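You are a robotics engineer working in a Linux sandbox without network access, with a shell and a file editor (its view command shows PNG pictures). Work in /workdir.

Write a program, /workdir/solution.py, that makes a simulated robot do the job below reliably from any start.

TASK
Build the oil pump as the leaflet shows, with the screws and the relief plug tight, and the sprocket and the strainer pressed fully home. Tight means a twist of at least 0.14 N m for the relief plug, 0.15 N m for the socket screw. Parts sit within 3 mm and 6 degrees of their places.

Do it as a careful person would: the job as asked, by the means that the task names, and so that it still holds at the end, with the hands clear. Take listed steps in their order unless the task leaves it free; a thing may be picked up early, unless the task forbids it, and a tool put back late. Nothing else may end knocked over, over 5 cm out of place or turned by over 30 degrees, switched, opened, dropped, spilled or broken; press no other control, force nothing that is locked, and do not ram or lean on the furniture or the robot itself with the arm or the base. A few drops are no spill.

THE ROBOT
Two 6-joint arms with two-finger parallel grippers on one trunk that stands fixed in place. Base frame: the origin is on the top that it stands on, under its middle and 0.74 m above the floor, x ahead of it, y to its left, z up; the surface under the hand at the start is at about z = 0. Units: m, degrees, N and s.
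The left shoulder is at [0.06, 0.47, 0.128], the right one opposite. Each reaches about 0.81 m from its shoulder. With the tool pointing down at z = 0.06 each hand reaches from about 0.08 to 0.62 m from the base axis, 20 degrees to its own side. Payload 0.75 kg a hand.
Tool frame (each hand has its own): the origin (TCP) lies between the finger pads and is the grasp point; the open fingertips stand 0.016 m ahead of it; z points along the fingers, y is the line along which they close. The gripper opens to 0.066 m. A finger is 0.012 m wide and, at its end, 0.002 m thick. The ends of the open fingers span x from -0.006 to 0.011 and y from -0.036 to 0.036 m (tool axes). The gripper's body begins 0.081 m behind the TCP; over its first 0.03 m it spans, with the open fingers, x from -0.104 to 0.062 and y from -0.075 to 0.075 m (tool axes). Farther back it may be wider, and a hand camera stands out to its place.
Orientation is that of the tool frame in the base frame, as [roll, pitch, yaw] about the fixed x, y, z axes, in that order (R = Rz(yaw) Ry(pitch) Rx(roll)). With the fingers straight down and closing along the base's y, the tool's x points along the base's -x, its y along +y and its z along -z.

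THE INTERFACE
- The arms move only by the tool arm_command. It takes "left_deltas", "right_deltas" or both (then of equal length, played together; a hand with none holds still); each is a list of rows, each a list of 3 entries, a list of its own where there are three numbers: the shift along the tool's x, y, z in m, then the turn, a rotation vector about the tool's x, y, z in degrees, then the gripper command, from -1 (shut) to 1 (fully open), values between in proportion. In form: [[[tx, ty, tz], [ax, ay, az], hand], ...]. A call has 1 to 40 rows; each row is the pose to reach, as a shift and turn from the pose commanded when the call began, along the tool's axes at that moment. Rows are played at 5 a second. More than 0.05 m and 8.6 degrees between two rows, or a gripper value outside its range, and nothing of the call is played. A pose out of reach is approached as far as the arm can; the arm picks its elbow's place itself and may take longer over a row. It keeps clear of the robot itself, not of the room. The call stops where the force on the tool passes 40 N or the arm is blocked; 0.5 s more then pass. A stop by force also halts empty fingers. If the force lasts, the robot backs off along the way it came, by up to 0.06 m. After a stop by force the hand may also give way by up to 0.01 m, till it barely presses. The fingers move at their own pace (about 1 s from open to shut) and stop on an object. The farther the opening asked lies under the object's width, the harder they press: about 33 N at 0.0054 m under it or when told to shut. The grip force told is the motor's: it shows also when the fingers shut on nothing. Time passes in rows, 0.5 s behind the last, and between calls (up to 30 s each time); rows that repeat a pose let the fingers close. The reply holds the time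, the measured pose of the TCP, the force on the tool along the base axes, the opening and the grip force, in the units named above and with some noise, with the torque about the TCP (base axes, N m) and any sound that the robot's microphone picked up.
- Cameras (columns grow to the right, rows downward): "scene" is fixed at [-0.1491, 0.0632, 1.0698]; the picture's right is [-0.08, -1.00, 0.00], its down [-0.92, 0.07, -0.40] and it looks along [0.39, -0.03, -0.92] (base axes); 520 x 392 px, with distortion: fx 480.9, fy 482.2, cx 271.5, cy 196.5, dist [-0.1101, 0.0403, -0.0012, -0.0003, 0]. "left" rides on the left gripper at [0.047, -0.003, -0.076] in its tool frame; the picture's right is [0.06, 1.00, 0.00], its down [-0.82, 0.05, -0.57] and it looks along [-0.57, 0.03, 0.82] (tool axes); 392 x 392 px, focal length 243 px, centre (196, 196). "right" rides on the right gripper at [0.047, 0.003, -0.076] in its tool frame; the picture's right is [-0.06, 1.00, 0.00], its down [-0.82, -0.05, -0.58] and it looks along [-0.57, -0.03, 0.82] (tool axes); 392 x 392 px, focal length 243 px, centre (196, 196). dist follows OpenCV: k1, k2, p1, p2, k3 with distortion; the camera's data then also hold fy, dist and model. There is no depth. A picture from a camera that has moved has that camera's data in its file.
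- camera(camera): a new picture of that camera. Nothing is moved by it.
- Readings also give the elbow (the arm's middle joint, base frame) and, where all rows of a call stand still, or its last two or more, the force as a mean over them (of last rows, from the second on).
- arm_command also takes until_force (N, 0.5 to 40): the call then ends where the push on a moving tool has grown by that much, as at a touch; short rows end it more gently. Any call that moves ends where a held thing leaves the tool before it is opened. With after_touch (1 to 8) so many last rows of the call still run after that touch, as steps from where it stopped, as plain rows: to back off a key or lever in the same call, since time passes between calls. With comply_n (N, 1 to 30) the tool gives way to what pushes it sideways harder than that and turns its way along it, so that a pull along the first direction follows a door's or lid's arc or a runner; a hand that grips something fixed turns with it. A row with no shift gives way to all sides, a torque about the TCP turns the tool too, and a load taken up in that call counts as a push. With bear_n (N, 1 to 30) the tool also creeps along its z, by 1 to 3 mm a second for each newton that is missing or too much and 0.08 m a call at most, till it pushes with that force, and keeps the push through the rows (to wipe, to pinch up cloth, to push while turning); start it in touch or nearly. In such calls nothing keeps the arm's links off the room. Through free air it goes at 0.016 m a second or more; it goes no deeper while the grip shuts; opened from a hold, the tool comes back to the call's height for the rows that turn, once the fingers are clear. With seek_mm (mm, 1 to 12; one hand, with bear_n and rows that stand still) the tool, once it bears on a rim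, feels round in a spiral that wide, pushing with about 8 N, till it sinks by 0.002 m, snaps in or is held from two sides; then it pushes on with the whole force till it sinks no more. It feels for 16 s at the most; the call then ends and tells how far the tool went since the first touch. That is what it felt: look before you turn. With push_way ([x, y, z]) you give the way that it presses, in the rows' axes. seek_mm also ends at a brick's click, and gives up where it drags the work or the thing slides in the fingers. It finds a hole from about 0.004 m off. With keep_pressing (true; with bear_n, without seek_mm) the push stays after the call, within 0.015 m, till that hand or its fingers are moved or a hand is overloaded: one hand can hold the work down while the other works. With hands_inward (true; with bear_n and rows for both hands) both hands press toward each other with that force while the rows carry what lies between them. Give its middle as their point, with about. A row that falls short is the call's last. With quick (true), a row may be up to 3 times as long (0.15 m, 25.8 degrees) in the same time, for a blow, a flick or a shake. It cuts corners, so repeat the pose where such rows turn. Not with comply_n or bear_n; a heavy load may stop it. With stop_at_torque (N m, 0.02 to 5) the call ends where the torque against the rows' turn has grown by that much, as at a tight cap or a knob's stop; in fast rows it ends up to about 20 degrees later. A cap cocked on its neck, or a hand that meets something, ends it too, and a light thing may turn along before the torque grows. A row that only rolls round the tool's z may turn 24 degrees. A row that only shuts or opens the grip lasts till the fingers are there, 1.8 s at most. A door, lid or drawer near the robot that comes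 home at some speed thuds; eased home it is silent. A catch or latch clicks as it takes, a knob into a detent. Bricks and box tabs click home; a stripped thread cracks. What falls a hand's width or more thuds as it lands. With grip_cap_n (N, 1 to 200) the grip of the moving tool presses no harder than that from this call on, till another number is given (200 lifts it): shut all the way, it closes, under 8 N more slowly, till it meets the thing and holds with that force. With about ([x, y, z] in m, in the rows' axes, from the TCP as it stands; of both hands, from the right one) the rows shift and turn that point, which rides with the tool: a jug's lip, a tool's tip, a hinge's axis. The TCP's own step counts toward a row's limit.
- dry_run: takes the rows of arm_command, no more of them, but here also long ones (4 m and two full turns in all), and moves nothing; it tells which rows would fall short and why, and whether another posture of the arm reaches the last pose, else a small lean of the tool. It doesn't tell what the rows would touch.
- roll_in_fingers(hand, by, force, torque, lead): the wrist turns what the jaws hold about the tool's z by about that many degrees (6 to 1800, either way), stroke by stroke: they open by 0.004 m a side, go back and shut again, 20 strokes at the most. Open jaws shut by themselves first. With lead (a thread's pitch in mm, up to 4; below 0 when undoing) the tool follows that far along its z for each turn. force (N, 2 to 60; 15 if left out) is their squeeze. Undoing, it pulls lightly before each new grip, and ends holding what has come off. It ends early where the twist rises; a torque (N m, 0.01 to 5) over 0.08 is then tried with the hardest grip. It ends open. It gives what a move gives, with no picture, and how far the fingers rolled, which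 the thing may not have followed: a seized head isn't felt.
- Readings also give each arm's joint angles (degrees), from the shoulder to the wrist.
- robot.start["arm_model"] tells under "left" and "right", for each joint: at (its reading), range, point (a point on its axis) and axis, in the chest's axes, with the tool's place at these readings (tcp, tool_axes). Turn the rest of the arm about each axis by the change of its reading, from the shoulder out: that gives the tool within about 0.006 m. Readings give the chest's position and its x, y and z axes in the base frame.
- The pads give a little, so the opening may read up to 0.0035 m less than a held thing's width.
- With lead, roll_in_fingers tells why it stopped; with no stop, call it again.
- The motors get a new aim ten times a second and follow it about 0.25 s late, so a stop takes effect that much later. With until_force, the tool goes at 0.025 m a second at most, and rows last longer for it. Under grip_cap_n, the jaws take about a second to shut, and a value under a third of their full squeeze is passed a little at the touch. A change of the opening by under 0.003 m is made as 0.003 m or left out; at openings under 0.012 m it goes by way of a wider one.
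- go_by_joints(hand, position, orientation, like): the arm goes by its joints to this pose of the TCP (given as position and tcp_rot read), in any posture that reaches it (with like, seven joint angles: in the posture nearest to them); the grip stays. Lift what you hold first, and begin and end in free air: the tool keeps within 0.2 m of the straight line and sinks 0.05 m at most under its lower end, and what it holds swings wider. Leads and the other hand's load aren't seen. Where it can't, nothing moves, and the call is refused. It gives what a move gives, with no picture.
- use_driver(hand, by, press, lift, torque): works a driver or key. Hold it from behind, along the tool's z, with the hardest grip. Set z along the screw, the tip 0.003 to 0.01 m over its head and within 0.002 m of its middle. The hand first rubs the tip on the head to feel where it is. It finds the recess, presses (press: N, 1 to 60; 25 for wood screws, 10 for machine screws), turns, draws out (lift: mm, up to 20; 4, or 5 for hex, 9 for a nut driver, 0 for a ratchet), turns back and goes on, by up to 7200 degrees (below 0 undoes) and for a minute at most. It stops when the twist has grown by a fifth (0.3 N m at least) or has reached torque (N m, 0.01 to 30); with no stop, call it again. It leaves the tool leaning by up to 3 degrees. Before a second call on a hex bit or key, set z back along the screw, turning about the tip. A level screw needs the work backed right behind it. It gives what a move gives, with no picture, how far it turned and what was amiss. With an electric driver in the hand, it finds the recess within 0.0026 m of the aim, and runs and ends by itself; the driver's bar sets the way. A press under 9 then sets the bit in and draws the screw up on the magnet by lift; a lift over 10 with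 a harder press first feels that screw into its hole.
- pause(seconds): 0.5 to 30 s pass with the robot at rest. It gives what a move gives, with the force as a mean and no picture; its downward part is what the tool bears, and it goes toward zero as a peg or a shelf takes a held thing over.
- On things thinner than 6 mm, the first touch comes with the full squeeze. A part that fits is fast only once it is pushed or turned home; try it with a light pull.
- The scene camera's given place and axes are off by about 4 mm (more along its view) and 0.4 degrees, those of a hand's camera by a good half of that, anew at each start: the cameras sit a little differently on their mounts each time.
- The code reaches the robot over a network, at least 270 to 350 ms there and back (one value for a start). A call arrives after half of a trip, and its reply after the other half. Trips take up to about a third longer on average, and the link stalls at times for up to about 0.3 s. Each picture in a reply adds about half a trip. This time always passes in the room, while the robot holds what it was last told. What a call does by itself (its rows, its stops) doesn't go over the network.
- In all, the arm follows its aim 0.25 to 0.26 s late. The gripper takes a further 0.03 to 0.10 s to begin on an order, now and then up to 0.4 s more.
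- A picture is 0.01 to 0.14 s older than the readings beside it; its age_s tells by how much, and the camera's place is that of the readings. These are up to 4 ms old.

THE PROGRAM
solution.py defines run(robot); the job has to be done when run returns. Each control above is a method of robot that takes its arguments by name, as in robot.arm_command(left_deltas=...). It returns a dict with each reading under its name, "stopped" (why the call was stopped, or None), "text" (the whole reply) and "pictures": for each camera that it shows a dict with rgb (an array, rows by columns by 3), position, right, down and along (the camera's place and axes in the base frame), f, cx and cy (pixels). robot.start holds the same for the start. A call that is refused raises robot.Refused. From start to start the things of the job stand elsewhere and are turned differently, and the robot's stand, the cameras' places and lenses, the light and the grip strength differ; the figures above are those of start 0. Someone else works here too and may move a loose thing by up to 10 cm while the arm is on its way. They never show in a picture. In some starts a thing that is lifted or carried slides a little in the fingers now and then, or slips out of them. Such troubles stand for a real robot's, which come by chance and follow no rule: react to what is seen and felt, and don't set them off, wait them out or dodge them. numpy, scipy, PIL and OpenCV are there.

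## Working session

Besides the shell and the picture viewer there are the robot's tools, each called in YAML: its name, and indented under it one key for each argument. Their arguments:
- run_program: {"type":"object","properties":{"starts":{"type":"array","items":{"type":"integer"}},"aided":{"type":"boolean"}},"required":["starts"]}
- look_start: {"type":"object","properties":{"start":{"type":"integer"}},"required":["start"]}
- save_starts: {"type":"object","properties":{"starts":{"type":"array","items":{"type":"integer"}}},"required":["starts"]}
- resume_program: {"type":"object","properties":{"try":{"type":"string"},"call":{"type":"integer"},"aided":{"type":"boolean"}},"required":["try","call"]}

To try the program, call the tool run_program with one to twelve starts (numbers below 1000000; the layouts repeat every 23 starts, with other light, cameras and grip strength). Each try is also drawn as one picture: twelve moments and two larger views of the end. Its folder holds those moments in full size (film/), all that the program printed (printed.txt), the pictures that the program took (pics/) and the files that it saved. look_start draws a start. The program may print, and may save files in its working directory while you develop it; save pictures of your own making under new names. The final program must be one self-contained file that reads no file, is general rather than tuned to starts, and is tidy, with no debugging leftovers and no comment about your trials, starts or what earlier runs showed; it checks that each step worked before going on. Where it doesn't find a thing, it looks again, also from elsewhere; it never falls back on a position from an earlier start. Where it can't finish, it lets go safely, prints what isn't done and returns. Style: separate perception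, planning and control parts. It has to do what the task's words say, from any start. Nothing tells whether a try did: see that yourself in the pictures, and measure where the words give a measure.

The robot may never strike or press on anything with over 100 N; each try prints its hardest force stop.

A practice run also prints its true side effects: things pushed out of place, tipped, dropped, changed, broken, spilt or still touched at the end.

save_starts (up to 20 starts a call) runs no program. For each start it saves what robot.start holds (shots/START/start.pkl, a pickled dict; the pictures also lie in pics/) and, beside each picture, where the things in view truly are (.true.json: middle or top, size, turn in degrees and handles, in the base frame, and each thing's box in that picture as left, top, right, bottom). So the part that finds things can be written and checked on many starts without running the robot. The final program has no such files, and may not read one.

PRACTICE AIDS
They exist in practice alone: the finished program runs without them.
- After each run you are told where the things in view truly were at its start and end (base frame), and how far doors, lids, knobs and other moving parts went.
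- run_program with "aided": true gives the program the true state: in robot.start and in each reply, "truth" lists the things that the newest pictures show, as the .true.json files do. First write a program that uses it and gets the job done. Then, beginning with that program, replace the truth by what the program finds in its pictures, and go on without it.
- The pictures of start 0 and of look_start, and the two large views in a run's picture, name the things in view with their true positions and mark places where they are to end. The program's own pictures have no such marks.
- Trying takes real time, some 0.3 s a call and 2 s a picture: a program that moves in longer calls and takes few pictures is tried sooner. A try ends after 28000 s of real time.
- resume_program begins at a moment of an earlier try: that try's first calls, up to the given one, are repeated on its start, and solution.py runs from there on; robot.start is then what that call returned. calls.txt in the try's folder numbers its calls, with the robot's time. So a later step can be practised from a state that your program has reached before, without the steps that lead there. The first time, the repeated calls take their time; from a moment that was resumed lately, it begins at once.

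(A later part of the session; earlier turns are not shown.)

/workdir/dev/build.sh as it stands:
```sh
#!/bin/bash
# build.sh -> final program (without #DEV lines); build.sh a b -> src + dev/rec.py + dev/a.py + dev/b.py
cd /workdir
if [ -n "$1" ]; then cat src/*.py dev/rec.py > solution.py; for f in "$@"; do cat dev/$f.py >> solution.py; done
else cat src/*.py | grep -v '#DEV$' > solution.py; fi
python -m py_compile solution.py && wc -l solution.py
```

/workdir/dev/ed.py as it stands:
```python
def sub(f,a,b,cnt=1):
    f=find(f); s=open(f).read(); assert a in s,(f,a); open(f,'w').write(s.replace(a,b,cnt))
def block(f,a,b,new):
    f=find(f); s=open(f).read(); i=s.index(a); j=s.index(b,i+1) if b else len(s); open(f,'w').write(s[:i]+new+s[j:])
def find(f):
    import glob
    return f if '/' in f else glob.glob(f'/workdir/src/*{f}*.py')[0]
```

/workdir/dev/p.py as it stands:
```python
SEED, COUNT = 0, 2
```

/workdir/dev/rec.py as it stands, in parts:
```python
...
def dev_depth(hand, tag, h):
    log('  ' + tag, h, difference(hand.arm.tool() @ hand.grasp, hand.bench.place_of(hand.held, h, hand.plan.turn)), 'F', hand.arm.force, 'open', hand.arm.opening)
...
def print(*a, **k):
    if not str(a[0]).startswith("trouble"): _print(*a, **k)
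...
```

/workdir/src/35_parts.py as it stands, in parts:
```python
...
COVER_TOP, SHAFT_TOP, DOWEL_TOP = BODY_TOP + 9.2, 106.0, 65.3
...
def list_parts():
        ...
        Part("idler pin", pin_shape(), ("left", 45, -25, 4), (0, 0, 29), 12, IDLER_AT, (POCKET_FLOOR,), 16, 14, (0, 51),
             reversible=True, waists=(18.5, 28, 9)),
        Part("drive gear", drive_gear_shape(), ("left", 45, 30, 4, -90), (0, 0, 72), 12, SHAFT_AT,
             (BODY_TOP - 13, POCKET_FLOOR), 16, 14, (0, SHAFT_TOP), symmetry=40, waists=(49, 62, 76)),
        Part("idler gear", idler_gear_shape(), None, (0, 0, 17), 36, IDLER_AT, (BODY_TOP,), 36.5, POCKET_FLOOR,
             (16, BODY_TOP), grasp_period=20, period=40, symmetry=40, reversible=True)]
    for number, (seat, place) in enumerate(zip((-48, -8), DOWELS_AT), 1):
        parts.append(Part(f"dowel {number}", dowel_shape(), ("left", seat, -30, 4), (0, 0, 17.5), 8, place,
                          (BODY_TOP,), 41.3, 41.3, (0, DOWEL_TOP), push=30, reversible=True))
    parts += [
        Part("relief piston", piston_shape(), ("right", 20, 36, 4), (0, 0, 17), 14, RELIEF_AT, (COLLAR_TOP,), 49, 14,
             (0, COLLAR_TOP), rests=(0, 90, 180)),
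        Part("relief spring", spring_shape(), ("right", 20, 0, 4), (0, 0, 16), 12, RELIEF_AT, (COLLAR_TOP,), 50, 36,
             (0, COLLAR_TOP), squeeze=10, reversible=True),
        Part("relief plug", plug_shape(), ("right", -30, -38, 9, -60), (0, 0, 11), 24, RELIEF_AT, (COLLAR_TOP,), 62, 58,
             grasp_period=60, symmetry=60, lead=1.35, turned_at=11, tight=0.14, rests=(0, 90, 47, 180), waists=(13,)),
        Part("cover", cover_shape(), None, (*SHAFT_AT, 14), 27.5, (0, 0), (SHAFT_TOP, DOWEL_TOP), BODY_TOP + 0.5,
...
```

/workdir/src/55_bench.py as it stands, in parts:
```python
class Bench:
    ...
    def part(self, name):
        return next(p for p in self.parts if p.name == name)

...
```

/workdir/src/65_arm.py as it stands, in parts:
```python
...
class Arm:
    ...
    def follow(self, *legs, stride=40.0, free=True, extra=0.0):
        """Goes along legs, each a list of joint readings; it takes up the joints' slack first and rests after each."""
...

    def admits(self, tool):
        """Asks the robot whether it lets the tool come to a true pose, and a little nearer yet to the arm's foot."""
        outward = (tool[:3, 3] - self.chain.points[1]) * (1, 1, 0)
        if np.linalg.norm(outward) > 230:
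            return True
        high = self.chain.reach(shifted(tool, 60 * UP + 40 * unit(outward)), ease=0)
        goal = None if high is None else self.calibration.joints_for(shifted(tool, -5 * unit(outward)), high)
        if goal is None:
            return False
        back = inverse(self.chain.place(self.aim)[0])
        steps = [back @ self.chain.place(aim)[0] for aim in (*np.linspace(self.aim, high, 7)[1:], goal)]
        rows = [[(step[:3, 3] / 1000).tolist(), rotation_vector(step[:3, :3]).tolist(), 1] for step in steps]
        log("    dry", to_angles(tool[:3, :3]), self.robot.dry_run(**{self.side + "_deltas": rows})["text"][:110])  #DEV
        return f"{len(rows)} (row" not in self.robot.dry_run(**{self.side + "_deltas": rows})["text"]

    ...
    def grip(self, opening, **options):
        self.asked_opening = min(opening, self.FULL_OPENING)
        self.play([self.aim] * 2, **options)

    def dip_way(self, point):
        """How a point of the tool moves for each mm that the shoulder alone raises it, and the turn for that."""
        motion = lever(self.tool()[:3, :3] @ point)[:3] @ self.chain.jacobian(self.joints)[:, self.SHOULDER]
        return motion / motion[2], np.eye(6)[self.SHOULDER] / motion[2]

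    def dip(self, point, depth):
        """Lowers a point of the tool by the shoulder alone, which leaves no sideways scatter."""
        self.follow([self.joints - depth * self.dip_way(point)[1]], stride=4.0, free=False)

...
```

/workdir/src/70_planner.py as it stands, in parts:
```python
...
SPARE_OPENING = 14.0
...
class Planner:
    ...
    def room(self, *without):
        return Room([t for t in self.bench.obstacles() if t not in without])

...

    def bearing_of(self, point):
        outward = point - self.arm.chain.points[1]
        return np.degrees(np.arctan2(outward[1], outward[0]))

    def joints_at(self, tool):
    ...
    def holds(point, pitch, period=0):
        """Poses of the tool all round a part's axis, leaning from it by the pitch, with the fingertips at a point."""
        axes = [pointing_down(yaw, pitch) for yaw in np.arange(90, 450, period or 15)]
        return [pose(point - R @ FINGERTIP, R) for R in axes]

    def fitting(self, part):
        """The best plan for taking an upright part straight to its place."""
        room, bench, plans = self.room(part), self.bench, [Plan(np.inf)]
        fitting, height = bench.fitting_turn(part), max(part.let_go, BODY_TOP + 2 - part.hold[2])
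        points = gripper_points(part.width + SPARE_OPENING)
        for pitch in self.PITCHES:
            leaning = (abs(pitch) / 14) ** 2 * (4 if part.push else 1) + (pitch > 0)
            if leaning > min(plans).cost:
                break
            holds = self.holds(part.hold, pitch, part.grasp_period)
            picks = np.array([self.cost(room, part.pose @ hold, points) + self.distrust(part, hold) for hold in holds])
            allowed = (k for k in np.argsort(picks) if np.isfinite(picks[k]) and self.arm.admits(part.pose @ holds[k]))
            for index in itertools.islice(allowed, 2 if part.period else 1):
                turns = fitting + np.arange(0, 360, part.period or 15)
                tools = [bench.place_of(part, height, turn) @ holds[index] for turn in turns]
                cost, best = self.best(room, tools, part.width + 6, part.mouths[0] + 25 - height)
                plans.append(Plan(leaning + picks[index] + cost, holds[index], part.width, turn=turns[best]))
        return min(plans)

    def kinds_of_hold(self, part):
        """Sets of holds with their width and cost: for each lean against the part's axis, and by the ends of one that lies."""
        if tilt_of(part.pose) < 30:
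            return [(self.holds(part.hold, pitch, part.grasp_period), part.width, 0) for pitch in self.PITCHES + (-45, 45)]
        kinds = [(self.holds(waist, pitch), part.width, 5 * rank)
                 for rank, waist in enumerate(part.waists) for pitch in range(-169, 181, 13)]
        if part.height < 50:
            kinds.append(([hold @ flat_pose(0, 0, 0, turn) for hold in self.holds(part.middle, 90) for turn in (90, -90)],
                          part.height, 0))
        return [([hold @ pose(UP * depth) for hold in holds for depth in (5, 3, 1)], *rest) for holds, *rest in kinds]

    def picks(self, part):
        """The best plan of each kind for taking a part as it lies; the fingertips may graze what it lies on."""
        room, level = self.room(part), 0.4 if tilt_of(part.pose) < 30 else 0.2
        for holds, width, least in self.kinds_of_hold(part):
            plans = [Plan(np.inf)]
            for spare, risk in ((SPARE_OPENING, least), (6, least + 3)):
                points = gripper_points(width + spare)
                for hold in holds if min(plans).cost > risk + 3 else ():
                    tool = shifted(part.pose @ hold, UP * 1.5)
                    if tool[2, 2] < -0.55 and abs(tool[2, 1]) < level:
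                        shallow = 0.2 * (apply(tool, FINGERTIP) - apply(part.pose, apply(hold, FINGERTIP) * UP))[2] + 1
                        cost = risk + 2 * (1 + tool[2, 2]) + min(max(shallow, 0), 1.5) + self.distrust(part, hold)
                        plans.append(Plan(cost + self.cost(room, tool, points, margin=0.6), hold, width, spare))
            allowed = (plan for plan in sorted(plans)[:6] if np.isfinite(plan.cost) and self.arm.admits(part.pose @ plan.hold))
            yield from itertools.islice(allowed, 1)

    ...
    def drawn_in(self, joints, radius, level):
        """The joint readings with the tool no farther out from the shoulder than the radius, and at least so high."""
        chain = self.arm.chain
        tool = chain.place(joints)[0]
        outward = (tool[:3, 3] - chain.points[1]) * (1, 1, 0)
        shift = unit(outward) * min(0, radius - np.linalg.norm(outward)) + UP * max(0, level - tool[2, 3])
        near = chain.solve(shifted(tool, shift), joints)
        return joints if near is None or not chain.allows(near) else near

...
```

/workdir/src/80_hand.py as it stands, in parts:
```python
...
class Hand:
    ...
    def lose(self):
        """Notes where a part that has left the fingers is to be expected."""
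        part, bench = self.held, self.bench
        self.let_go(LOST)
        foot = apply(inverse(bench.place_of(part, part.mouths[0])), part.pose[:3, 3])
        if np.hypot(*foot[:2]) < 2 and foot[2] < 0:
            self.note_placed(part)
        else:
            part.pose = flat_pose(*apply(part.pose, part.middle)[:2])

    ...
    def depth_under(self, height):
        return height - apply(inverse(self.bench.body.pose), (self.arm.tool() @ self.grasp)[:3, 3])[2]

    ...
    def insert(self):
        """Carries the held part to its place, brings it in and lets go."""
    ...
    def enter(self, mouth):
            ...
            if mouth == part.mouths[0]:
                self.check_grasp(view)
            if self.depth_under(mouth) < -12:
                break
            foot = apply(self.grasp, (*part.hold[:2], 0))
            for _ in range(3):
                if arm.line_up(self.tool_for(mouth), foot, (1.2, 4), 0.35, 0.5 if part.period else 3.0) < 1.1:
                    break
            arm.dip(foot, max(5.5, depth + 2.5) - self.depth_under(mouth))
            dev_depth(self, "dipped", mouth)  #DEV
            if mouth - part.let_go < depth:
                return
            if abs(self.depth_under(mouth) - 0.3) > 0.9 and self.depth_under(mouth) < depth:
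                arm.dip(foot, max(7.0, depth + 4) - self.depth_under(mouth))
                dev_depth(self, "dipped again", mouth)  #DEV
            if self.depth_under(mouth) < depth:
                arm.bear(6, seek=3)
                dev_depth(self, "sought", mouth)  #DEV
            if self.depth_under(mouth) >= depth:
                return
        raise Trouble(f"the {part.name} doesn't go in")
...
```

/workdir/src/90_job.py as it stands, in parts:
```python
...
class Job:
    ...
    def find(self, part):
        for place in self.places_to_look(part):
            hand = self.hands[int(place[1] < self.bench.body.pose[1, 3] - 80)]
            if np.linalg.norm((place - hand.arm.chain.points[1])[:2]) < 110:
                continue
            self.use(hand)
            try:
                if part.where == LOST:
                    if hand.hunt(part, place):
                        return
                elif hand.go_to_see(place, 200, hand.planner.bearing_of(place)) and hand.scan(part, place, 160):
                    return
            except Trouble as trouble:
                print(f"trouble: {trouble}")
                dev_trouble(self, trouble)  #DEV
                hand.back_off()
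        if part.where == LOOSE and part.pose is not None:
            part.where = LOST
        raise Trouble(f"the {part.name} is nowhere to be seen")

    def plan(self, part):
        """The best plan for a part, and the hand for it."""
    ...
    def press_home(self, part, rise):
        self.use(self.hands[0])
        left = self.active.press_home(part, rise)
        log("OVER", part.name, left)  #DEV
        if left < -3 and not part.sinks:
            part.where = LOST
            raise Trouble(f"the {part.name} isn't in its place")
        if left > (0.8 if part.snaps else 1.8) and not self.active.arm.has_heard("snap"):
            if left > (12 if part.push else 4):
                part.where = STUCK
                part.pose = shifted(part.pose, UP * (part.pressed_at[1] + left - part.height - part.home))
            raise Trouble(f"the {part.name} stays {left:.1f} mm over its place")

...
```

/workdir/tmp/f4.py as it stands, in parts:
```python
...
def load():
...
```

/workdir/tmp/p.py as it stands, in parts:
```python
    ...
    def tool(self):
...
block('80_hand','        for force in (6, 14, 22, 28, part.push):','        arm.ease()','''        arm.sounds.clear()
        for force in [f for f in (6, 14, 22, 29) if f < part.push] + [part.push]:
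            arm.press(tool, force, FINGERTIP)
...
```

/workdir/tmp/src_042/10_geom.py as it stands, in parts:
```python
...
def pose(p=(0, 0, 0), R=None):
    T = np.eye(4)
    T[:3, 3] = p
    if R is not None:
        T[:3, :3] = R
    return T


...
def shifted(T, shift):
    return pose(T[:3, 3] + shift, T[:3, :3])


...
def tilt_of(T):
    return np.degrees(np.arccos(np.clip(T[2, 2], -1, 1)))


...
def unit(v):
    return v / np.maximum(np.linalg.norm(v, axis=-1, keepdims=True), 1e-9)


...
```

```bash
cd /workdir && for s in 7 9; do grep -A12 -m1 "passed its limit" runs/047_start$s/log.txt | tail -11 | cut -c1-130; done; echo; grep -h "tips\|OVER" runs/047_start*/log.txt | awk '/OVER/{print $4,$5,$6,":",s; s=""; next} {gsub(/[][]/," "); s=s" "$4":"$7"/"$(NF-1)}' | grep "^dowel\|^shaft" | sort | cut -c1-120 | head -40
```

```text
 164    327   look#39 (0.91, 786) [-0.15 -0.12 -0.2  -0.01 -0.03  0.05] 
 164    327   measured dowel 1 [(0.5, 1.2), (0.5, 2.7), (0.47, 4.4), (0.4, 10.8)] true-believed [-0.01 -0.13 -1.48] yaw -8.0 (90.1
 164    327     route 1 2.09
 167    331   look#40 (0.91, 434) [ 0.14  0.26  0.13 -0.02  0.03 -0.01] 
 169    336     line_up 1 [-0.6   0.09  0.    0.41  0.15  0.15]
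 171    340   tips 6 [-0.46  1.25  0.19  0.39  0.25 -0.17] F [-3.2  6.   7. ] False
 172    341   tips 14 [-0.25  1.15  0.24  0.21  0.16 -0.16] F [-0.9  1.8 14.7] False
 173    343   tips 22 [-0.15  1.15  0.38  0.09  0.05 -0.23] F [-1.2  1.8 25.8] False
 174    345   tips 29 [-0.11  1.16  0.39  0.02  0.2  -0.11] F [-3.4  5.5 33.7] False
 175    347   tips 30 [-0.05  1.15  0.38  0.09  0.05 -0.13] F [-2.9  6.5 32.4] False
 177    351 OVER dowel 1 0.38
 167    326   look#39 (0.94, 746) [-0.21 -0.16 -0.19 -0.04  0.    0.01] 
 167    326   measured dowel 1 [(0.5, 1.2), (0.53, 2.8), (0.5, 4.5), (0.42, 10.6)] true-believed [ 0.18 -0.07 -3.05] yaw -11.0 (90
 167    326     route 1 2.09
 170    330   look#40 (0.94, 430) [-0.01  0.37 -0.02 -0.04 -0.03 -0.02] 
 173    337     line_up 2 [-0.22  0.08  0.    0.37  0.31  0.59]
 176    342   tips 6 [-0.16  0.89  0.18  0.39  0.16  0.11] F [ 1.2 -2.5  7.5] False
 177    344   tips 14 [-0.12  1.    0.19  0.15  0.06  0.19] F [ 1.6 -2.6 15.9] False
 178    346   tips 22 [-0.02  1.    0.29  0.15  0.05  0.29] F [-1.5  4.2 23.7] False
 179    348   tips 29 [-0.02  1.    0.29  0.14  0.06  0.29] F [-2.   6.2 30.7] False
 180    349   tips 30 [-0.02  1.    0.29  0.14  0.06  0.29] F [ 0.   3.1 35.2] False
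 182    354 OVER dowel 1 0.29

dowel 1 -0.03 :  6:0.42/7.7 14:-0.03/14.4 22:-0.03/23.5 29:-0.03/33.2 30:-0.03/32.8
dowel 1 -0.05 :  6:3.03/15.1 14:2.82/21.4 22:0.05/26.6 29:-0.05/31.9 30:-0.05/32.5
dowel 1 -0.06 :  6:-0.2/7.8 14:-0.17/16.1 22:-0.07/19.5 29:-0.07/32. 30:-0.06/33.
dowel 1 -0.59 :  6:1.5/9.8 14:1.1/16.1 22:0.51/21.4 29:-0.59/30.4 30:-0.59/29.8
dowel 1 0.02 :  6:0./9.4 14:-0.06/14.6 22:0.02/21. 29:0.02/28.7 30:0.02/32.7
dowel 1 0.29 :  6:3.7/17.3 14:3.82/20.9 22:2.38/27.8 6:0.18/7.5 14:0.19/15.9 22:0.29/23.7 29:0.29/30.7 30:0.29/35.2
dowel 1 0.38 :  6:3.42/16.6 14:3.37/22.3 22:3.29/29. 6:0.19/7. 14:0.24/14.7 22:0.38/25.8 29:0.39/33.7 30:0.38/32.4
dowel 1 0.39 :  6:0.26/11.3 14:0.39/14.4 22:0.38/22.9 29:0.39/32.7 30:0.39/30.
dowel 1 0.41 :  6:1.24/9.6 14:0.68/14. 22:0.67/24.8 29:0.41/28.7 30:0.41/32.4
dowel 1 0.58 :  6:2.57/10.4 14:2.19/20.5 22:0.56/25.4 29:0.57/28.8 30:0.58/30.4
dowel 1 0.6 :  6:0.6/13.3 14:0.6/17.2 22:0.59/21.5 29:0.6/32.7 30:0.6/30.6
dowel 2 -0.29 :  6:0.05/10.8 14:-0./14. 22:-0.2/22.3 29:-0.3/30.3 30:-0.29/26.1
dowel 2 -0.33 :  6:-0.23/8.4 14:-0.23/12.9 22:-0.23/22.8 29:-0.32/32.6 30:-0.33/34.7
dowel 2 0.15 :  6:1.04/4.5 14:0.95/14. 22:0.25/24.6 29:0.15/33.3 30:0.15/31.6
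dowel 2 0.2 :  6:1.49/8.6 14:1.04/17.7 22:0.23/24.3 29:0.21/28.3 30:0.2/31.6
dowel 2 0.43 :  6:0.3/7.1 14:0.34/15.3 22:0.44/22.7 29:0.44/26.9 30:0.43/31.2
dowel 2 0.52 :  6:0.38/10.3 14:0.4/17.5 22:0.5/22.1 29:0.52/28.6 30:0.52/32.6
dowel 2 0.55 :  6:2.15/12.7 14:0.74/21. 22:0.75/25.5 29:0.54/35.3 30:0.55/37.9
dowel 2 0.68 :  6:0.68/7.4 14:0.69/17. 22:0.69/25.7 29:0.68/30.8 30:0.68/31.5
dowel 2 0.69 :  6:3.26/14.5 14:2.97/18.8 22:0.66/26.8 29:0.7/27.5 30:0.69/32.3
dowel 2 0.69 :  6:3.92/12.9 14:3.96/21.4 22:0.67/23.1 29:0.68/33. 30:0.69/36.5
dowel 2 0.71 :  6:0.52/10.1 14:0.51/14.3 22:0.61/25.8 29:0.71/30.8 30:0.71/31.
shaft seal -0.02 :  6:0.25/3.6 14:-0.03/14.9 22:-0.03/21.3 28:-0.02/28.3
shaft seal -0.03 :  6:0.35/2.3 14:-0.03/12. 22:-0.03/23.6 28:-0.03/26.6
shaft seal -0.61 :  6:-0.29/6. 14:-0.49/14.5 22:-0.51/26.1 28:-0.61/25.6
shaft seal -0.64 :  6:17.26/11.3 14:-0.54/14.7 22:-0.64/18. 28:-0.64/25.8
shaft seal 0.01 :  6:0.33/11.1 14:0.21/16.9 22:0.11/25. 28:0.01/28.9
shaft seal 0.03 :  6:-0.1/6.7 14:-0.08/15.1 22:0.02/20.6 28:0.03/26.9
shaft seal 0.43 :  6:0.79/6.8 14:0.43/13.2 22:0.32/23.1 28:0.43/28.4
shaft seal 0.47 :  6:0.22/8.2 14:0.35/14.5 22:0.37/22.2 28:0.47/25.9
shaft seal 0.53 :  6:0.46/6.9 14:0.3/16.8 22:0.42/24.8 28:0.53/30.
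shaft seal 0.56 :  6:0.76/10.4 14:0.66/15.5 22:0.57/23. 28:0.56/27.6
```

```bash
cd /workdir && cp -r src tmp/src_049 && python - <<'E'
import sys; sys.path.insert(0,'dev')
from ed import *
sub('65_','''    def admits(self, tool):
        """Asks the robot whether it lets the tool come to a true pose, and a little nearer yet to the arm's foot."""''','''    def admits(self, tool, opening):
        """Asks the robot whether it lets the fingers, so far open, come to a true pose and a little nearer its foot."""''')
sub('65_','''shifted(tool, -5 * unit(outward)), high)
        if goal is None:
            return False
''','''shifted(tool, -4 * unit(outward)), high)
        if goal is None:
            return False
        if abs(self.asked_opening - opening) > 1:
            self.grip(opening)
''')
sub('65_','''        """Lowers a point of the tool by the shoulder alone, which leaves no sideways scatter."""
        self.follow([self.joints - depth * self.dip_way(point)[1]], stride=4.0, free=False)''','''        """Lowers a point of the tool by the shoulder alone, which leaves no sideways scatter; a stop just ends it."""
        with contextlib.suppress(Trouble):
            self.follow([self.joints - depth * self.dip_way(point)[1]], stride=4.0, free=False)''')
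sub('70_','''            allowed = (k for k in np.argsort(picks) if np.isfinite(picks[k]) and self.arm.admits(part.pose @ holds[k]))
''','''            allowed = (k for k in np.argsort(picks)
                       if np.isfinite(picks[k]) and self.arm.admits(part.pose @ holds[k], part.width + SPARE_OPENING))
''')
sub('70_','''            allowed = (plan for plan in sorted(plans)[:6] if np.isfinite(plan.cost) and self.arm.admits(part.pose @ plan.hold))
            yield from itertools.islice(allowed, 1)''','''            allowed = (plan for plan in sorted(plans)[:8]
                       if np.isfinite(plan.cost) and self.arm.admits(part.pose @ plan.hold, width + plan.spare))
            yield from itertools.islice(allowed, 1)''')
sub('70_','''                for hold in holds if min(plans).cost > risk + 3 else ():''','''                for hold in holds if cramped or min(plans).cost > risk + 3 else ():''')
sub('70_','''        room, level = self.room(part), 0.4 if tilt_of(part.pose) < 30 else 0.2
''','''        room, level = self.room(part), 0.4 if tilt_of(part.pose) < 30 else 0.2
        cramped = np.linalg.norm(self.outward_to(part.pose[:3, 3])) < 160
''')
sub('70_','''        outward = point - self.arm.chain.points[1]
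        return np.degrees(np.arctan2(outward[1], outward[0]))
''','''        outward = self.outward_to(point)
        return np.degrees(np.arctan2(outward[1], outward[0]))
''')
sub('70_','''    def bearing_of(self, point):''','''    def outward_to(self, point):
        return (point - self.arm.chain.points[1]) * (1, 1, 0)

    def bearing_of(self, point):''')
sub('70_','''        outward = (tool[:3, 3] - chain.points[1]) * (1, 1, 0)
        shift =''','''        outward = self.outward_to(tool[:3, 3])
        shift =''')
sub('70_','''        """Sets of holds with their width and cost: for each lean against the part's axis, and by the ends of one that lies."""
        if tilt_of(part.pose) < 30:
            return [(self.holds(part.hold, pitch, part.grasp_period), part.width, 0) for pitch in self.PITCHES + (-45, 45)]
''','''        """Sets of holds with their width and cost, one for each lean against the part's axis.

        An upright part may also be held off its middle, away from the arm's foot, and one that lies by its ends.
        """
        if tilt_of(part.pose) < 30:
            aside = part.hold + 0.14 * part.width * unit(self.outward_to(part.pose[:3, 3])) @ part.pose[:3, :3]
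            period = part.grasp_period if part.grasp_period > 30 else 10
            return ([(self.holds(part.hold, pitch, part.grasp_period), part.width, 0) for pitch in self.PITCHES + (-45, 45)]
                    + [(self.holds(aside, pitch, period), 0.93 * part.width, 10) for pitch in (-33, -45)])
''')
sub('80_','''        if np.hypot(*foot[:2]) < 2 and foot[2] < 0:''','''        if np.hypot(*foot[:2]) < (6 if part.lead else 2) and foot[2] < 0:''')
sub('80_','''            arm.dip(foot, max(5.5, depth + 2.5) - self.depth_under(mouth))
            dev_depth(self, "dipped", mouth)  #DEV
            if mouth - part.let_go < depth:
                return
''','''            at_thread = mouth - part.let_go < depth
            arm.dip(foot, (3.0 if at_thread else max(5.5, depth + 2.5)) - self.depth_under(mouth))
            dev_depth(self, "dipped", mouth)  #DEV
            if at_thread:
                return
''')
sub('80_','''for f in (6, 14, 22, 29) if f < part.push]''','''for f in (6, 14, 22, 29) if f < part.push - 2]''')
sub('35_','(0, DOWEL_TOP), push=30','(0, DOWEL_TOP), push=27')
sub('90_','''            if left > (12 if part.push else 4):''','''            part.push = min(1.12 * part.push, 38)
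            if left > (12 if part.push else 4):''')
sub('90_','''np.linalg.norm((place - hand.arm.chain.points[1])[:2]) < 110''','''np.linalg.norm(hand.planner.outward_to(place)) < 110''')
E
grep -n "line_up\|dipped" runs/047_start*/log.txt | grep -A0 "dipped 51\|dipped 63.5" | cut -c1-120 | head -50 | awk '{gsub(/[][]/," "); print $1,$5,$6,$7,$8}' | cut -d/ -f2- | sed 's/.log.txt:[0-9:]*//' | column -c 180
printf "RESUME='/workdir/runs/047_start11/cp_05.pkl'; LAST=6\n" > dev/p.py; dev/build.sh p e2
```

```text
2567 solution.pybash: column: command not found
```

resume_program:
  try: "047_start11"
  call: 94
  aided: true

```text
start 11: the program ran to its end; ended at 320 s after 115 calls; force stops 0; side effects: none; picture: runs/050_start11/film.png
truly, at the start (base frame, m): idler pin middle [0.25, 0.245, 0.023], turned -90.0 degrees; drive gear middle [0.25, 0.299, 0.05], turned -90.0 degrees; idler gear middle [0.081, 0.341, 0.012], turned -53.0 degrees; relief piston middle [0.225, -0.154, 0.015], turned -90.0 degrees; relief spring middle [0.225, -0.19, 0.015], turned -90.0 degrees; pump cover middle [0.367, 0.373, 0.014], turned -126.0 degrees; shaft seal middle [0.103, -0.206, 0.005], turned -120.0 degrees; relief plug middle [0.175, -0.228, 0.019], turned -90.0 degrees; chain sprocket middle [0.245, -0.343, 0.009], turned -104.0 degrees; oil strainer middle [0.16, 0.3, 0.044], turned -90.0 degrees; socket screw middle [0.157, -0.19, 0.018], turned -90.0 degrees; socket screw middle [0.157, -0.154, 0.018], turned -90.0 degrees; socket screw middle [0.191, -0.19, 0.018], turned -90.0 degrees; socket screw middle [0.191, -0.154, 0.018], turned -90.0 degrees; hex key middle [0.257, -0.228, 0.07], turned -90.0 degrees
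truly, at the end (base frame, m): idler pin middle [0.205, 0.029, 0.033], turned -107.0 degrees; drive gear middle [0.205, 0.061, 0.06], turned -120.0 degrees; idler gear middle [0.206, 0.029, 0.04], turned 60.0 degrees; relief piston middle [0.225, -0.154, 0.015], turned -90.0 degrees; relief spring middle [0.225, -0.19, 0.015], turned -90.0 degrees; pump cover middle [0.367, 0.373, 0.014], turned -126.0 degrees; shaft seal middle [0.103, -0.206, 0.005], turned -120.0 degrees; relief plug middle [0.175, -0.228, 0.019], turned -90.0 degrees; chain sprocket middle [0.245, -0.343, 0.009], turned -104.0 degrees; oil strainer middle [0.16, 0.3, 0.044], turned -90.0 degrees; socket screw middle [0.157, -0.19, 0.018], turned -90.0 degrees; socket screw middle [0.157, -0.154, 0.018], turned -90.0 degrees; socket screw middle [0.191, -0.19, 0.018], turned -90.0 degrees; socket screw middle [0.191, -0.154, 0.018], turned -90.0 degrees; hex key middle [0.257, -0.228, 0.07], turned -90.0 degrees; leaflet middle [0.46, 0.018, 0.133], turned -106.0 degrees
OK
```

```bash
cd /workdir && grep -c dry runs/050_start11/log.txt; grep -v "look#\|route\|grasp#\| dry" runs/050_start11/log.txt | cut -c1-170 | tail -32; grep "dry" runs/050_start11/log.txt | tail -8 | cut -c1-150
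```

```text
29
 165    219 idler gear left cost 13.26 tool [-180.    -33.     75.85] turn None tilt 0
 167    230   scan idler gear [0.99, 0.17, 0.16] [ 78.43 346.45] true-believed [ 1.17 -1.45  0.08] yaw -53.0 (-13.4) tilt 0 z [0.0, 0.024]
 169    234       idler gear 0.97 151 [-0.13  0.02 -0.04  0.    0.    0.03] z -0.07 true-believed [ 1.3  -1.47  0.12] yaw -53.0 (-13.4) tilt 0 z [0.0, 0.024]
 170    236     line_up 1 [-0.12 -0.19  0.   -0.11  0.02  0.15]
 173    242     line_up 2 [-0.18  0.3   0.    0.19 -0.12  0.07]
 174    243   gripped idler gear 33.1 moved [-0.15  0.11  0.02 -0.01 -0.07  0.17]
 181    264     line_up 0 [ 0.61 -1.75  0.   -0.   -0.   -0.01]
 184    269   DOWN [-0.01 -0.71  0.43 -0.32 -0.06 -0.04] F [0.  0.6 4.1] open 33.1
 187    275 idler gear left cost 0.0 tool [180.    -0.   109.73] turn 459.55 tilt 0.0
 189    280   scan idler gear [0.95, 0.25, 0.13] [ 57.29 120.36] true-believed [ 0.34  0.82 -0.04] yaw 88.0 (7.8) tilt 0 z [0.0, 0.024]
 191    284       idler gear 0.92 142 [-0.01 -0.09 -0.12  0.01  0.01 -0.05] z -0.17 true-believed [0.35 0.91 0.08] yaw 88.0 (127.8) tilt 0 z [0.0, 0.024]
 191    284     line_up 0 [-0.65 -0.59  0.   -0.07 -0.09  0.15]
 193    288     line_up 1 [ 0.35  0.48  0.    0.18 -0.16  0.  ]
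 194    290   gripped idler gear 36.8 moved [ 0.05 -0.09  0.01 -0.    0.01  0.  ]
 203    310     line_up 2 [ 0.09 -0.24  0.   -0.09 -0.03  0.08]
 204    312   dipped 51.5 [-0.21  1.04 -6.08  1.13  0.44 -0.08] F [-0.2  1.5 -2.1] open 36.8
 205    314   lowered 36.5 [ 0.13 -0.71 -0.46 -0.12  0.11 -0.06] F [ 0.9 -0.8 -2.2] open 36.8
 209    320   measured idler gear [(0.99, 1.5), (0.99, 1.8), (0.97, 2.2), (0.97, 2.6), (0.07, 15.6), (0.11, 20.9), (0.13, 27.7)] true-believed [ 0.58  0.11 -0.48] yaw 60.
 209    320 CHECKPOINT 6 fit the idler gear call 209
 150    219     dry [-180.    -33.     65.85] left hand would fall short: row 7 (row 7: the arm would meet the robot's body; short by 0.008 m and 0.0 
 152    219     dry [-180.    -33.     55.85] left hand would fall short: row 7 (row 7: the arm would meet the robot's body; short by 0.014 m and 1.0 
 154    219     dry [-180.    -33.     75.85] every row is in reach
 156    219     dry [-180.    -45.     35.85] left hand would fall short: row 7 (row 7: the arm would meet the robot's body; short by 0.026 m and 2.0 
 158    219     dry [-180.    -45.     45.85] left hand would fall short: row 7 (row 7: the arm would meet the robot's body; short by 0.015 m and 1.0 
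 160    219     dry [-180.    -45.     55.85] left hand would fall short: row 7 (row 7: the arm would meet the robot's body; short by 0.012 m and 1.0 
 162    219     dry [-180.    -45.     65.85] left hand would fall short: row 7 (row 7: the arm would meet the robot's body; short by 0.008 m and 0.0 
 164    219     dry [-180.    -45.     75.85] every row is in reach
```

```bash
cd /workdir && grep -h "measured idler gear" runs/047_start*/log.txt runs/050_start11/log.txt | sed 's/\[(\([0-9.]*\), \([-0-9.]*\)).*true-bel/\1 \2 tb/' | cut -c14-130; cat dev/ok.py
```

```text
 measured idler gear 0.94 1.7 tbieved [ 0.17 -0.1  -1.12] yaw 178.0 (-61.6) tilt 0 z [0.028, 0.052]
 measured idler gear 0.99 2.0 tbieved [-0.1  -0.65 -0.98] yaw 178.0 (-101.6) tilt 0 z [0.028, 0.052]
 measured idler gear 0.97 1.7 tbieved [-0.15  0.17 -0.69] yaw 179.0 (-61.3) tilt 0 z [0.028, 0.052]
 measured idler gear 0.97 2.0 tbieved [-0.26 -0.78 -1.03] yaw -140.0 (-180.0) tilt 180 z [0.028, 0.052]
 measured idler gear 0.92 1.4 tbieved [-0.79  0.07 -1.31] yaw 178.0 (-102.3) tilt 0 z [0.028, 0.052]
 measured idler gear 0.92 2.0 tbieved [-0.15 -0.29 -2.13] yaw 179.0 (-61.0) tilt 0 z [0.028, 0.052]
 measured idler gear 0.92 1.9 tbieved [-0.16 -0.54 -2.11] yaw -102.0 (18.5) tilt 0 z [0.028, 0.052]
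 measured idler gear 0.99 1.3 tbieved [ 0.65 -0.47 -0.32] yaw -60.0 (20.3) tilt 0 z [0.028, 0.052]
 measured idler gear 0.97 1.1 tbieved [ 0.27 -0.62 -0.15] yaw -59.0 (-19.3) tilt 0 z [0.028, 0.052]
 measured idler gear 0.95 2.0 tbieved [ 0.04 -0.8  -1.  ] yaw -101.0 (-21.1) tilt 0 z [0.028, 0.052]
 measured idler gear 0.98 1.5 tbieved [-0.7  -0.04 -1.46] yaw -141.0 (-61.2) tilt 0 z [0.028, 0.052]
 measured idler gear 0.99 1.5 tbieved [ 0.58  0.11 -0.48] yaw 60.0 (100.4) tilt 0 z [0.028, 0.052]
"""ok.py RUN: last true place of each part against its home, and what was heard."""
import pickle,sys,glob,re,numpy as np
HOME={'idler pin':(0,-16.1,14),'drive gear':(0,16.1,14),'idler gear':(0,-16.1,27),'relief piston':(0,-78,14),'relief spring':(0,-78,36),'relief plug':(0,-78,58),'pump cover':(0,0,52),
 'shaft seal':(0,16.1,79),'chain sprocket':(0,16.1,89),'oil strainer':(0,78,38)}
P=[(n,p) for n,p in HOME.items()]+[('dowel',(x,y,41)) for x,y in ((-31,16),(31,-16))]+[('socket screw',(x,y,42)) for x in (-29,29) for y in (-45,45)]
for f in sorted(glob.glob(f'/workdir/runs/{sys.argv[1]}*/rec.pkl')):
    st,L=pickle.load(open(f,'rb')); L=[l[2] for l in L if isinstance(l[2],dict)]
    key=next(t for r in [st]+L for t in r.get('truth',[]) if t['name']=='hex key'); o=np.array(key['centre'][:2])*1000+[-52,273]
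    out=[]
    for n,p in P:
        ts=[t for r in L for t in r.get('truth',[]) if t['name']==n and np.hypot(*(np.array(t['centre'][:2])*1000-o-p[:2]))<8]
        if not ts: out.append(f'{n}:unseen'); continue
        t=ts[-1]; d=np.r_[np.array(t['centre'][:2])*1000-o-p[:2],t['foot_top_z'][0]*1000-p[2]]
        if np.abs(d).max()>1.45 or t['tilt']>2: out.append(f"{n}:{d.round()} t{t['tilt']}")
    heard=[re.sub(r'\W+',' ',str(r['heard']))[:14] for r in L if r.get('heard')]
    print(f.split('/')[-2],'; '.join(out),'| heard',heard)
```

```bash
cd /workdir; cat > tmp/lu.py <<'E'
import pickle,glob,numpy as np
np.set_printoptions(precision=2,suppress=True,linewidth=170)
A=[]
for f in sorted(glob.glob('/workdir/runs/047*/lu.pkl')):
    L=pickle.load(open(f,'rb')) or []
    A+=[(f,)+l for l in L]
print(len(A))
for side in ('left','right'):
  for far in (0,1):
    R=[a for a in A if a[1]==side and (a[3][2]<55)==far]
    if not R: continue
    ch=np.array([a[4] for a in R]); mv=np.array([a[6]-a[3] for a in R]); ex=np.array([a[5] for a in R]); att=np.array([a[2] for a in R])
    print(side,'far' if far else 'near',len(R),'attempt hist',np.bincount(att))
    for j in range(6):
        u=np.abs(ch[:,j])>1e-9; s=np.sign(ch[u,j]); e=(mv[u,j]-ch[u,j])*s; first=att[u]==0
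        small=np.abs(ch[u,j])<0.15
        print('  j',j,'used',u.sum(),'err first %.2f+-%.2f'%(e[first].mean(),e[first].std()),'later %.2f+-%.2f'%(e[~first].mean(),e[~first].std()),'extra %.2f'%ex[u,j][~first].mean(),'small %.2f+-%.2f'%(e[small].mean(),e[small].std()) if small.any() else '','| unused rms %.3f'%np.sqrt((mv[~u,j]**2).mean()), 'by sign %.2f %.2f'%(e[s>0].mean(),e[s<0].mean()))
E
python tmp/lu.py
```

```text
2487
left near 1654 attempt hist [588 393 270 185 131  40  27  20]
  j 0 used 253 err first -0.14+-0.14 later -0.15+-0.11 extra 0.11 small -0.08+-0.10 | unused rms 0.059 by sign -0.16 -0.11
  j 1 used 622 err first -0.03+-0.13 later -0.02+-0.12 extra 0.01 small 0.00+-0.11 | unused rms 0.027 by sign -0.00 -0.07
  j 2 used 175 err first -0.01+-0.19 later -0.03+-0.21 extra 0.04 small 0.04+-0.15 | unused rms 0.052 by sign -0.01 -0.05
  j 3 used 956 err first -0.01+-0.13 later -0.02+-0.13 extra 0.02 small -0.00+-0.11 | unused rms 0.063 by sign -0.02 -0.01
  j 4 used 1052 err first 0.01+-0.17 later -0.02+-0.17 extra -0.00 small 0.01+-0.14 | unused rms 0.109 by sign -0.02 -0.01
  j 5 used 1289 err first -0.02+-0.17 later -0.03+-0.18 extra 0.03 small 0.00+-0.15 | unused rms 0.114 by sign -0.02 -0.04
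left far 27 attempt hist [12  7  4  2  2]
  j 0 used 4 err first -0.16+-0.00 later -0.12+-0.04 extra 0.08 small -0.13+-0.00 | unused rms 0.042 by sign -0.13 nan
  j 1 used 2 err first nan+-nan later -0.07+-0.16 extra -0.02  | unused rms 0.023 by sign -0.23 0.10
  j 2 used 16 err first 0.13+-0.26 later -0.09+-0.35 extra -0.03 small -0.16+-0.00 | unused rms 0.153 by sign -0.06 0.20
  j 3 used 21 err first -0.00+-0.11 later 0.01+-0.14 extra 0.03 small -0.03+-0.09 | unused rms 0.099 by sign 0.02 -0.02
  j 4 used 20 err first 0.01+-0.19 later -0.04+-0.21 extra -0.01 small -0.04+-0.28 | unused rms 0.218 by sign 0.01 -0.03
  j 5 used 20 err first 0.08+-0.11 later -0.03+-0.13 extra -0.06 small 0.05+-0.11 | unused rms 0.105 by sign -0.07 0.07
right near 402 attempt hist [142  87  53  40  29  22  16  13]
  j 0 used 59 err first -0.14+-0.12 later -0.16+-0.11 extra 0.09 small -0.05+-0.09 | unused rms 0.053 by sign -0.18 -0.10
  j 1 used 122 err first -0.04+-0.13 later -0.02+-0.17 extra 0.04 small -0.03+-0.13 | unused rms 0.029 by sign 0.00 -0.07
  j 2 used 24 err first -0.17+-0.21 later -0.28+-0.14 extra 0.07 small -0.07+-0.00 | unused rms 0.115 by sign -0.07 -0.20
  j 3 used 280 err first -0.05+-0.13 later -0.04+-0.15 extra 0.06 small -0.04+-0.10 | unused rms 0.104 by sign -0.01 -0.07
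  j 4 used 299 err first -0.02+-0.21 later -0.01+-0.18 extra 0.02 small 0.01+-0.18 | unused rms 0.140 by sign -0.06 0.03
  j 5 used 316 err first -0.03+-0.20 later -0.02+-0.17 extra 0.01 small -0.02+-0.15 | unused rms 0.101 by sign -0.03 -0.02
right far 404 attempt hist [80 71 59 52 44 38 32 28]
  j 0 used 8 err first -0.16+-0.04 later -0.21+-0.04 extra 0.02  | unused rms 0.049 by sign -0.20 -0.19
  j 1 used 181 err first -0.00+-0.32 later -0.11+-0.32 extra 0.06 small 0.09+-0.22 | unused rms 0.029 by sign 0.05 -0.17
  j 2 used 6 err first -0.29+-0.00 later 0.03+-0.17 extra 0.00  | unused rms 0.227 by sign -0.00 -0.04
  j 3 used 289 err first -0.01+-0.16 later -0.02+-0.13 extra 0.02 small 0.00+-0.13 | unused rms 0.071 by sign -0.03 0.00
  j 4 used 298 err first -0.02+-0.22 later -0.02+-0.25 extra 0.01 small -0.01+-0.21 | unused rms 0.235 by sign -0.05 0.02
  j 5 used 311 err first 0.02+-0.18 later -0.00+-0.18 extra -0.00 small 0.00+-0.15 | unused rms 0.076 by sign -0.04 0.04/workdir/tmp/lu.py:17: RuntimeWarning: Mean of empty slice.
  print('  j',j,'used',u.sum(),'err first %.2f+-%.2f'%(e[first].mean(),e[first].std()),'later %.2f+-%.2f'%(e[~first].mean(),e[~first].std()),'extra %.2f'%ex[u,j][~first].mean(),'small %.2f+-%.2f'%(e[small].mean(),e[small].std()) if small.any() else '','| unused rms %.3f'%np.sqrt((mv[~u,j]**2).mean()), 'by sign %.2f %.2f'%(e[s>0].mean(),e[s<0].mean()))
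numpy/_core/_methods.py:144: RuntimeWarning: invalid value encountered in scalar divide
  ret = ret.dtype.type(ret / rcount)
numpy/_core/_methods.py:222: RuntimeWarning: Degrees of freedom <= 0 for slice
  ret = _var(a, axis=axis, dtype=dtype, out=out, ddof=ddof,
numpy/_core/_methods.py:180: RuntimeWarning: invalid value encountered in divide
  arrmean = um.true_divide(arrmean, div, out=arrmean,
numpy/_core/_methods.py:214: RuntimeWarning: invalid value encountered in scalar divide
  ret = ret.dtype.type(ret / rcount)
```

```bash
cd /workdir && ls -d runs/04[137]_* | cut -d/ -f2 | tr '\n' ' '; dev/build.sh e1
```

```text
041_start12 041_start13 041_start14 041_start15 041_start2 041_start3 041_start4 041_start6 041_start8 041_start9 043_start11 043_start13 043_start14 043_start15 043_start17 043_start18 043_start19 043_start2 043_start3 043_start4 043_start6 043_start9 047_start0 047_start1 047_start10 047_start11 047_start12 047_start16 047_start29 047_start36 047_start5 047_start7 047_start8 047_start9 2560 solution.py
```

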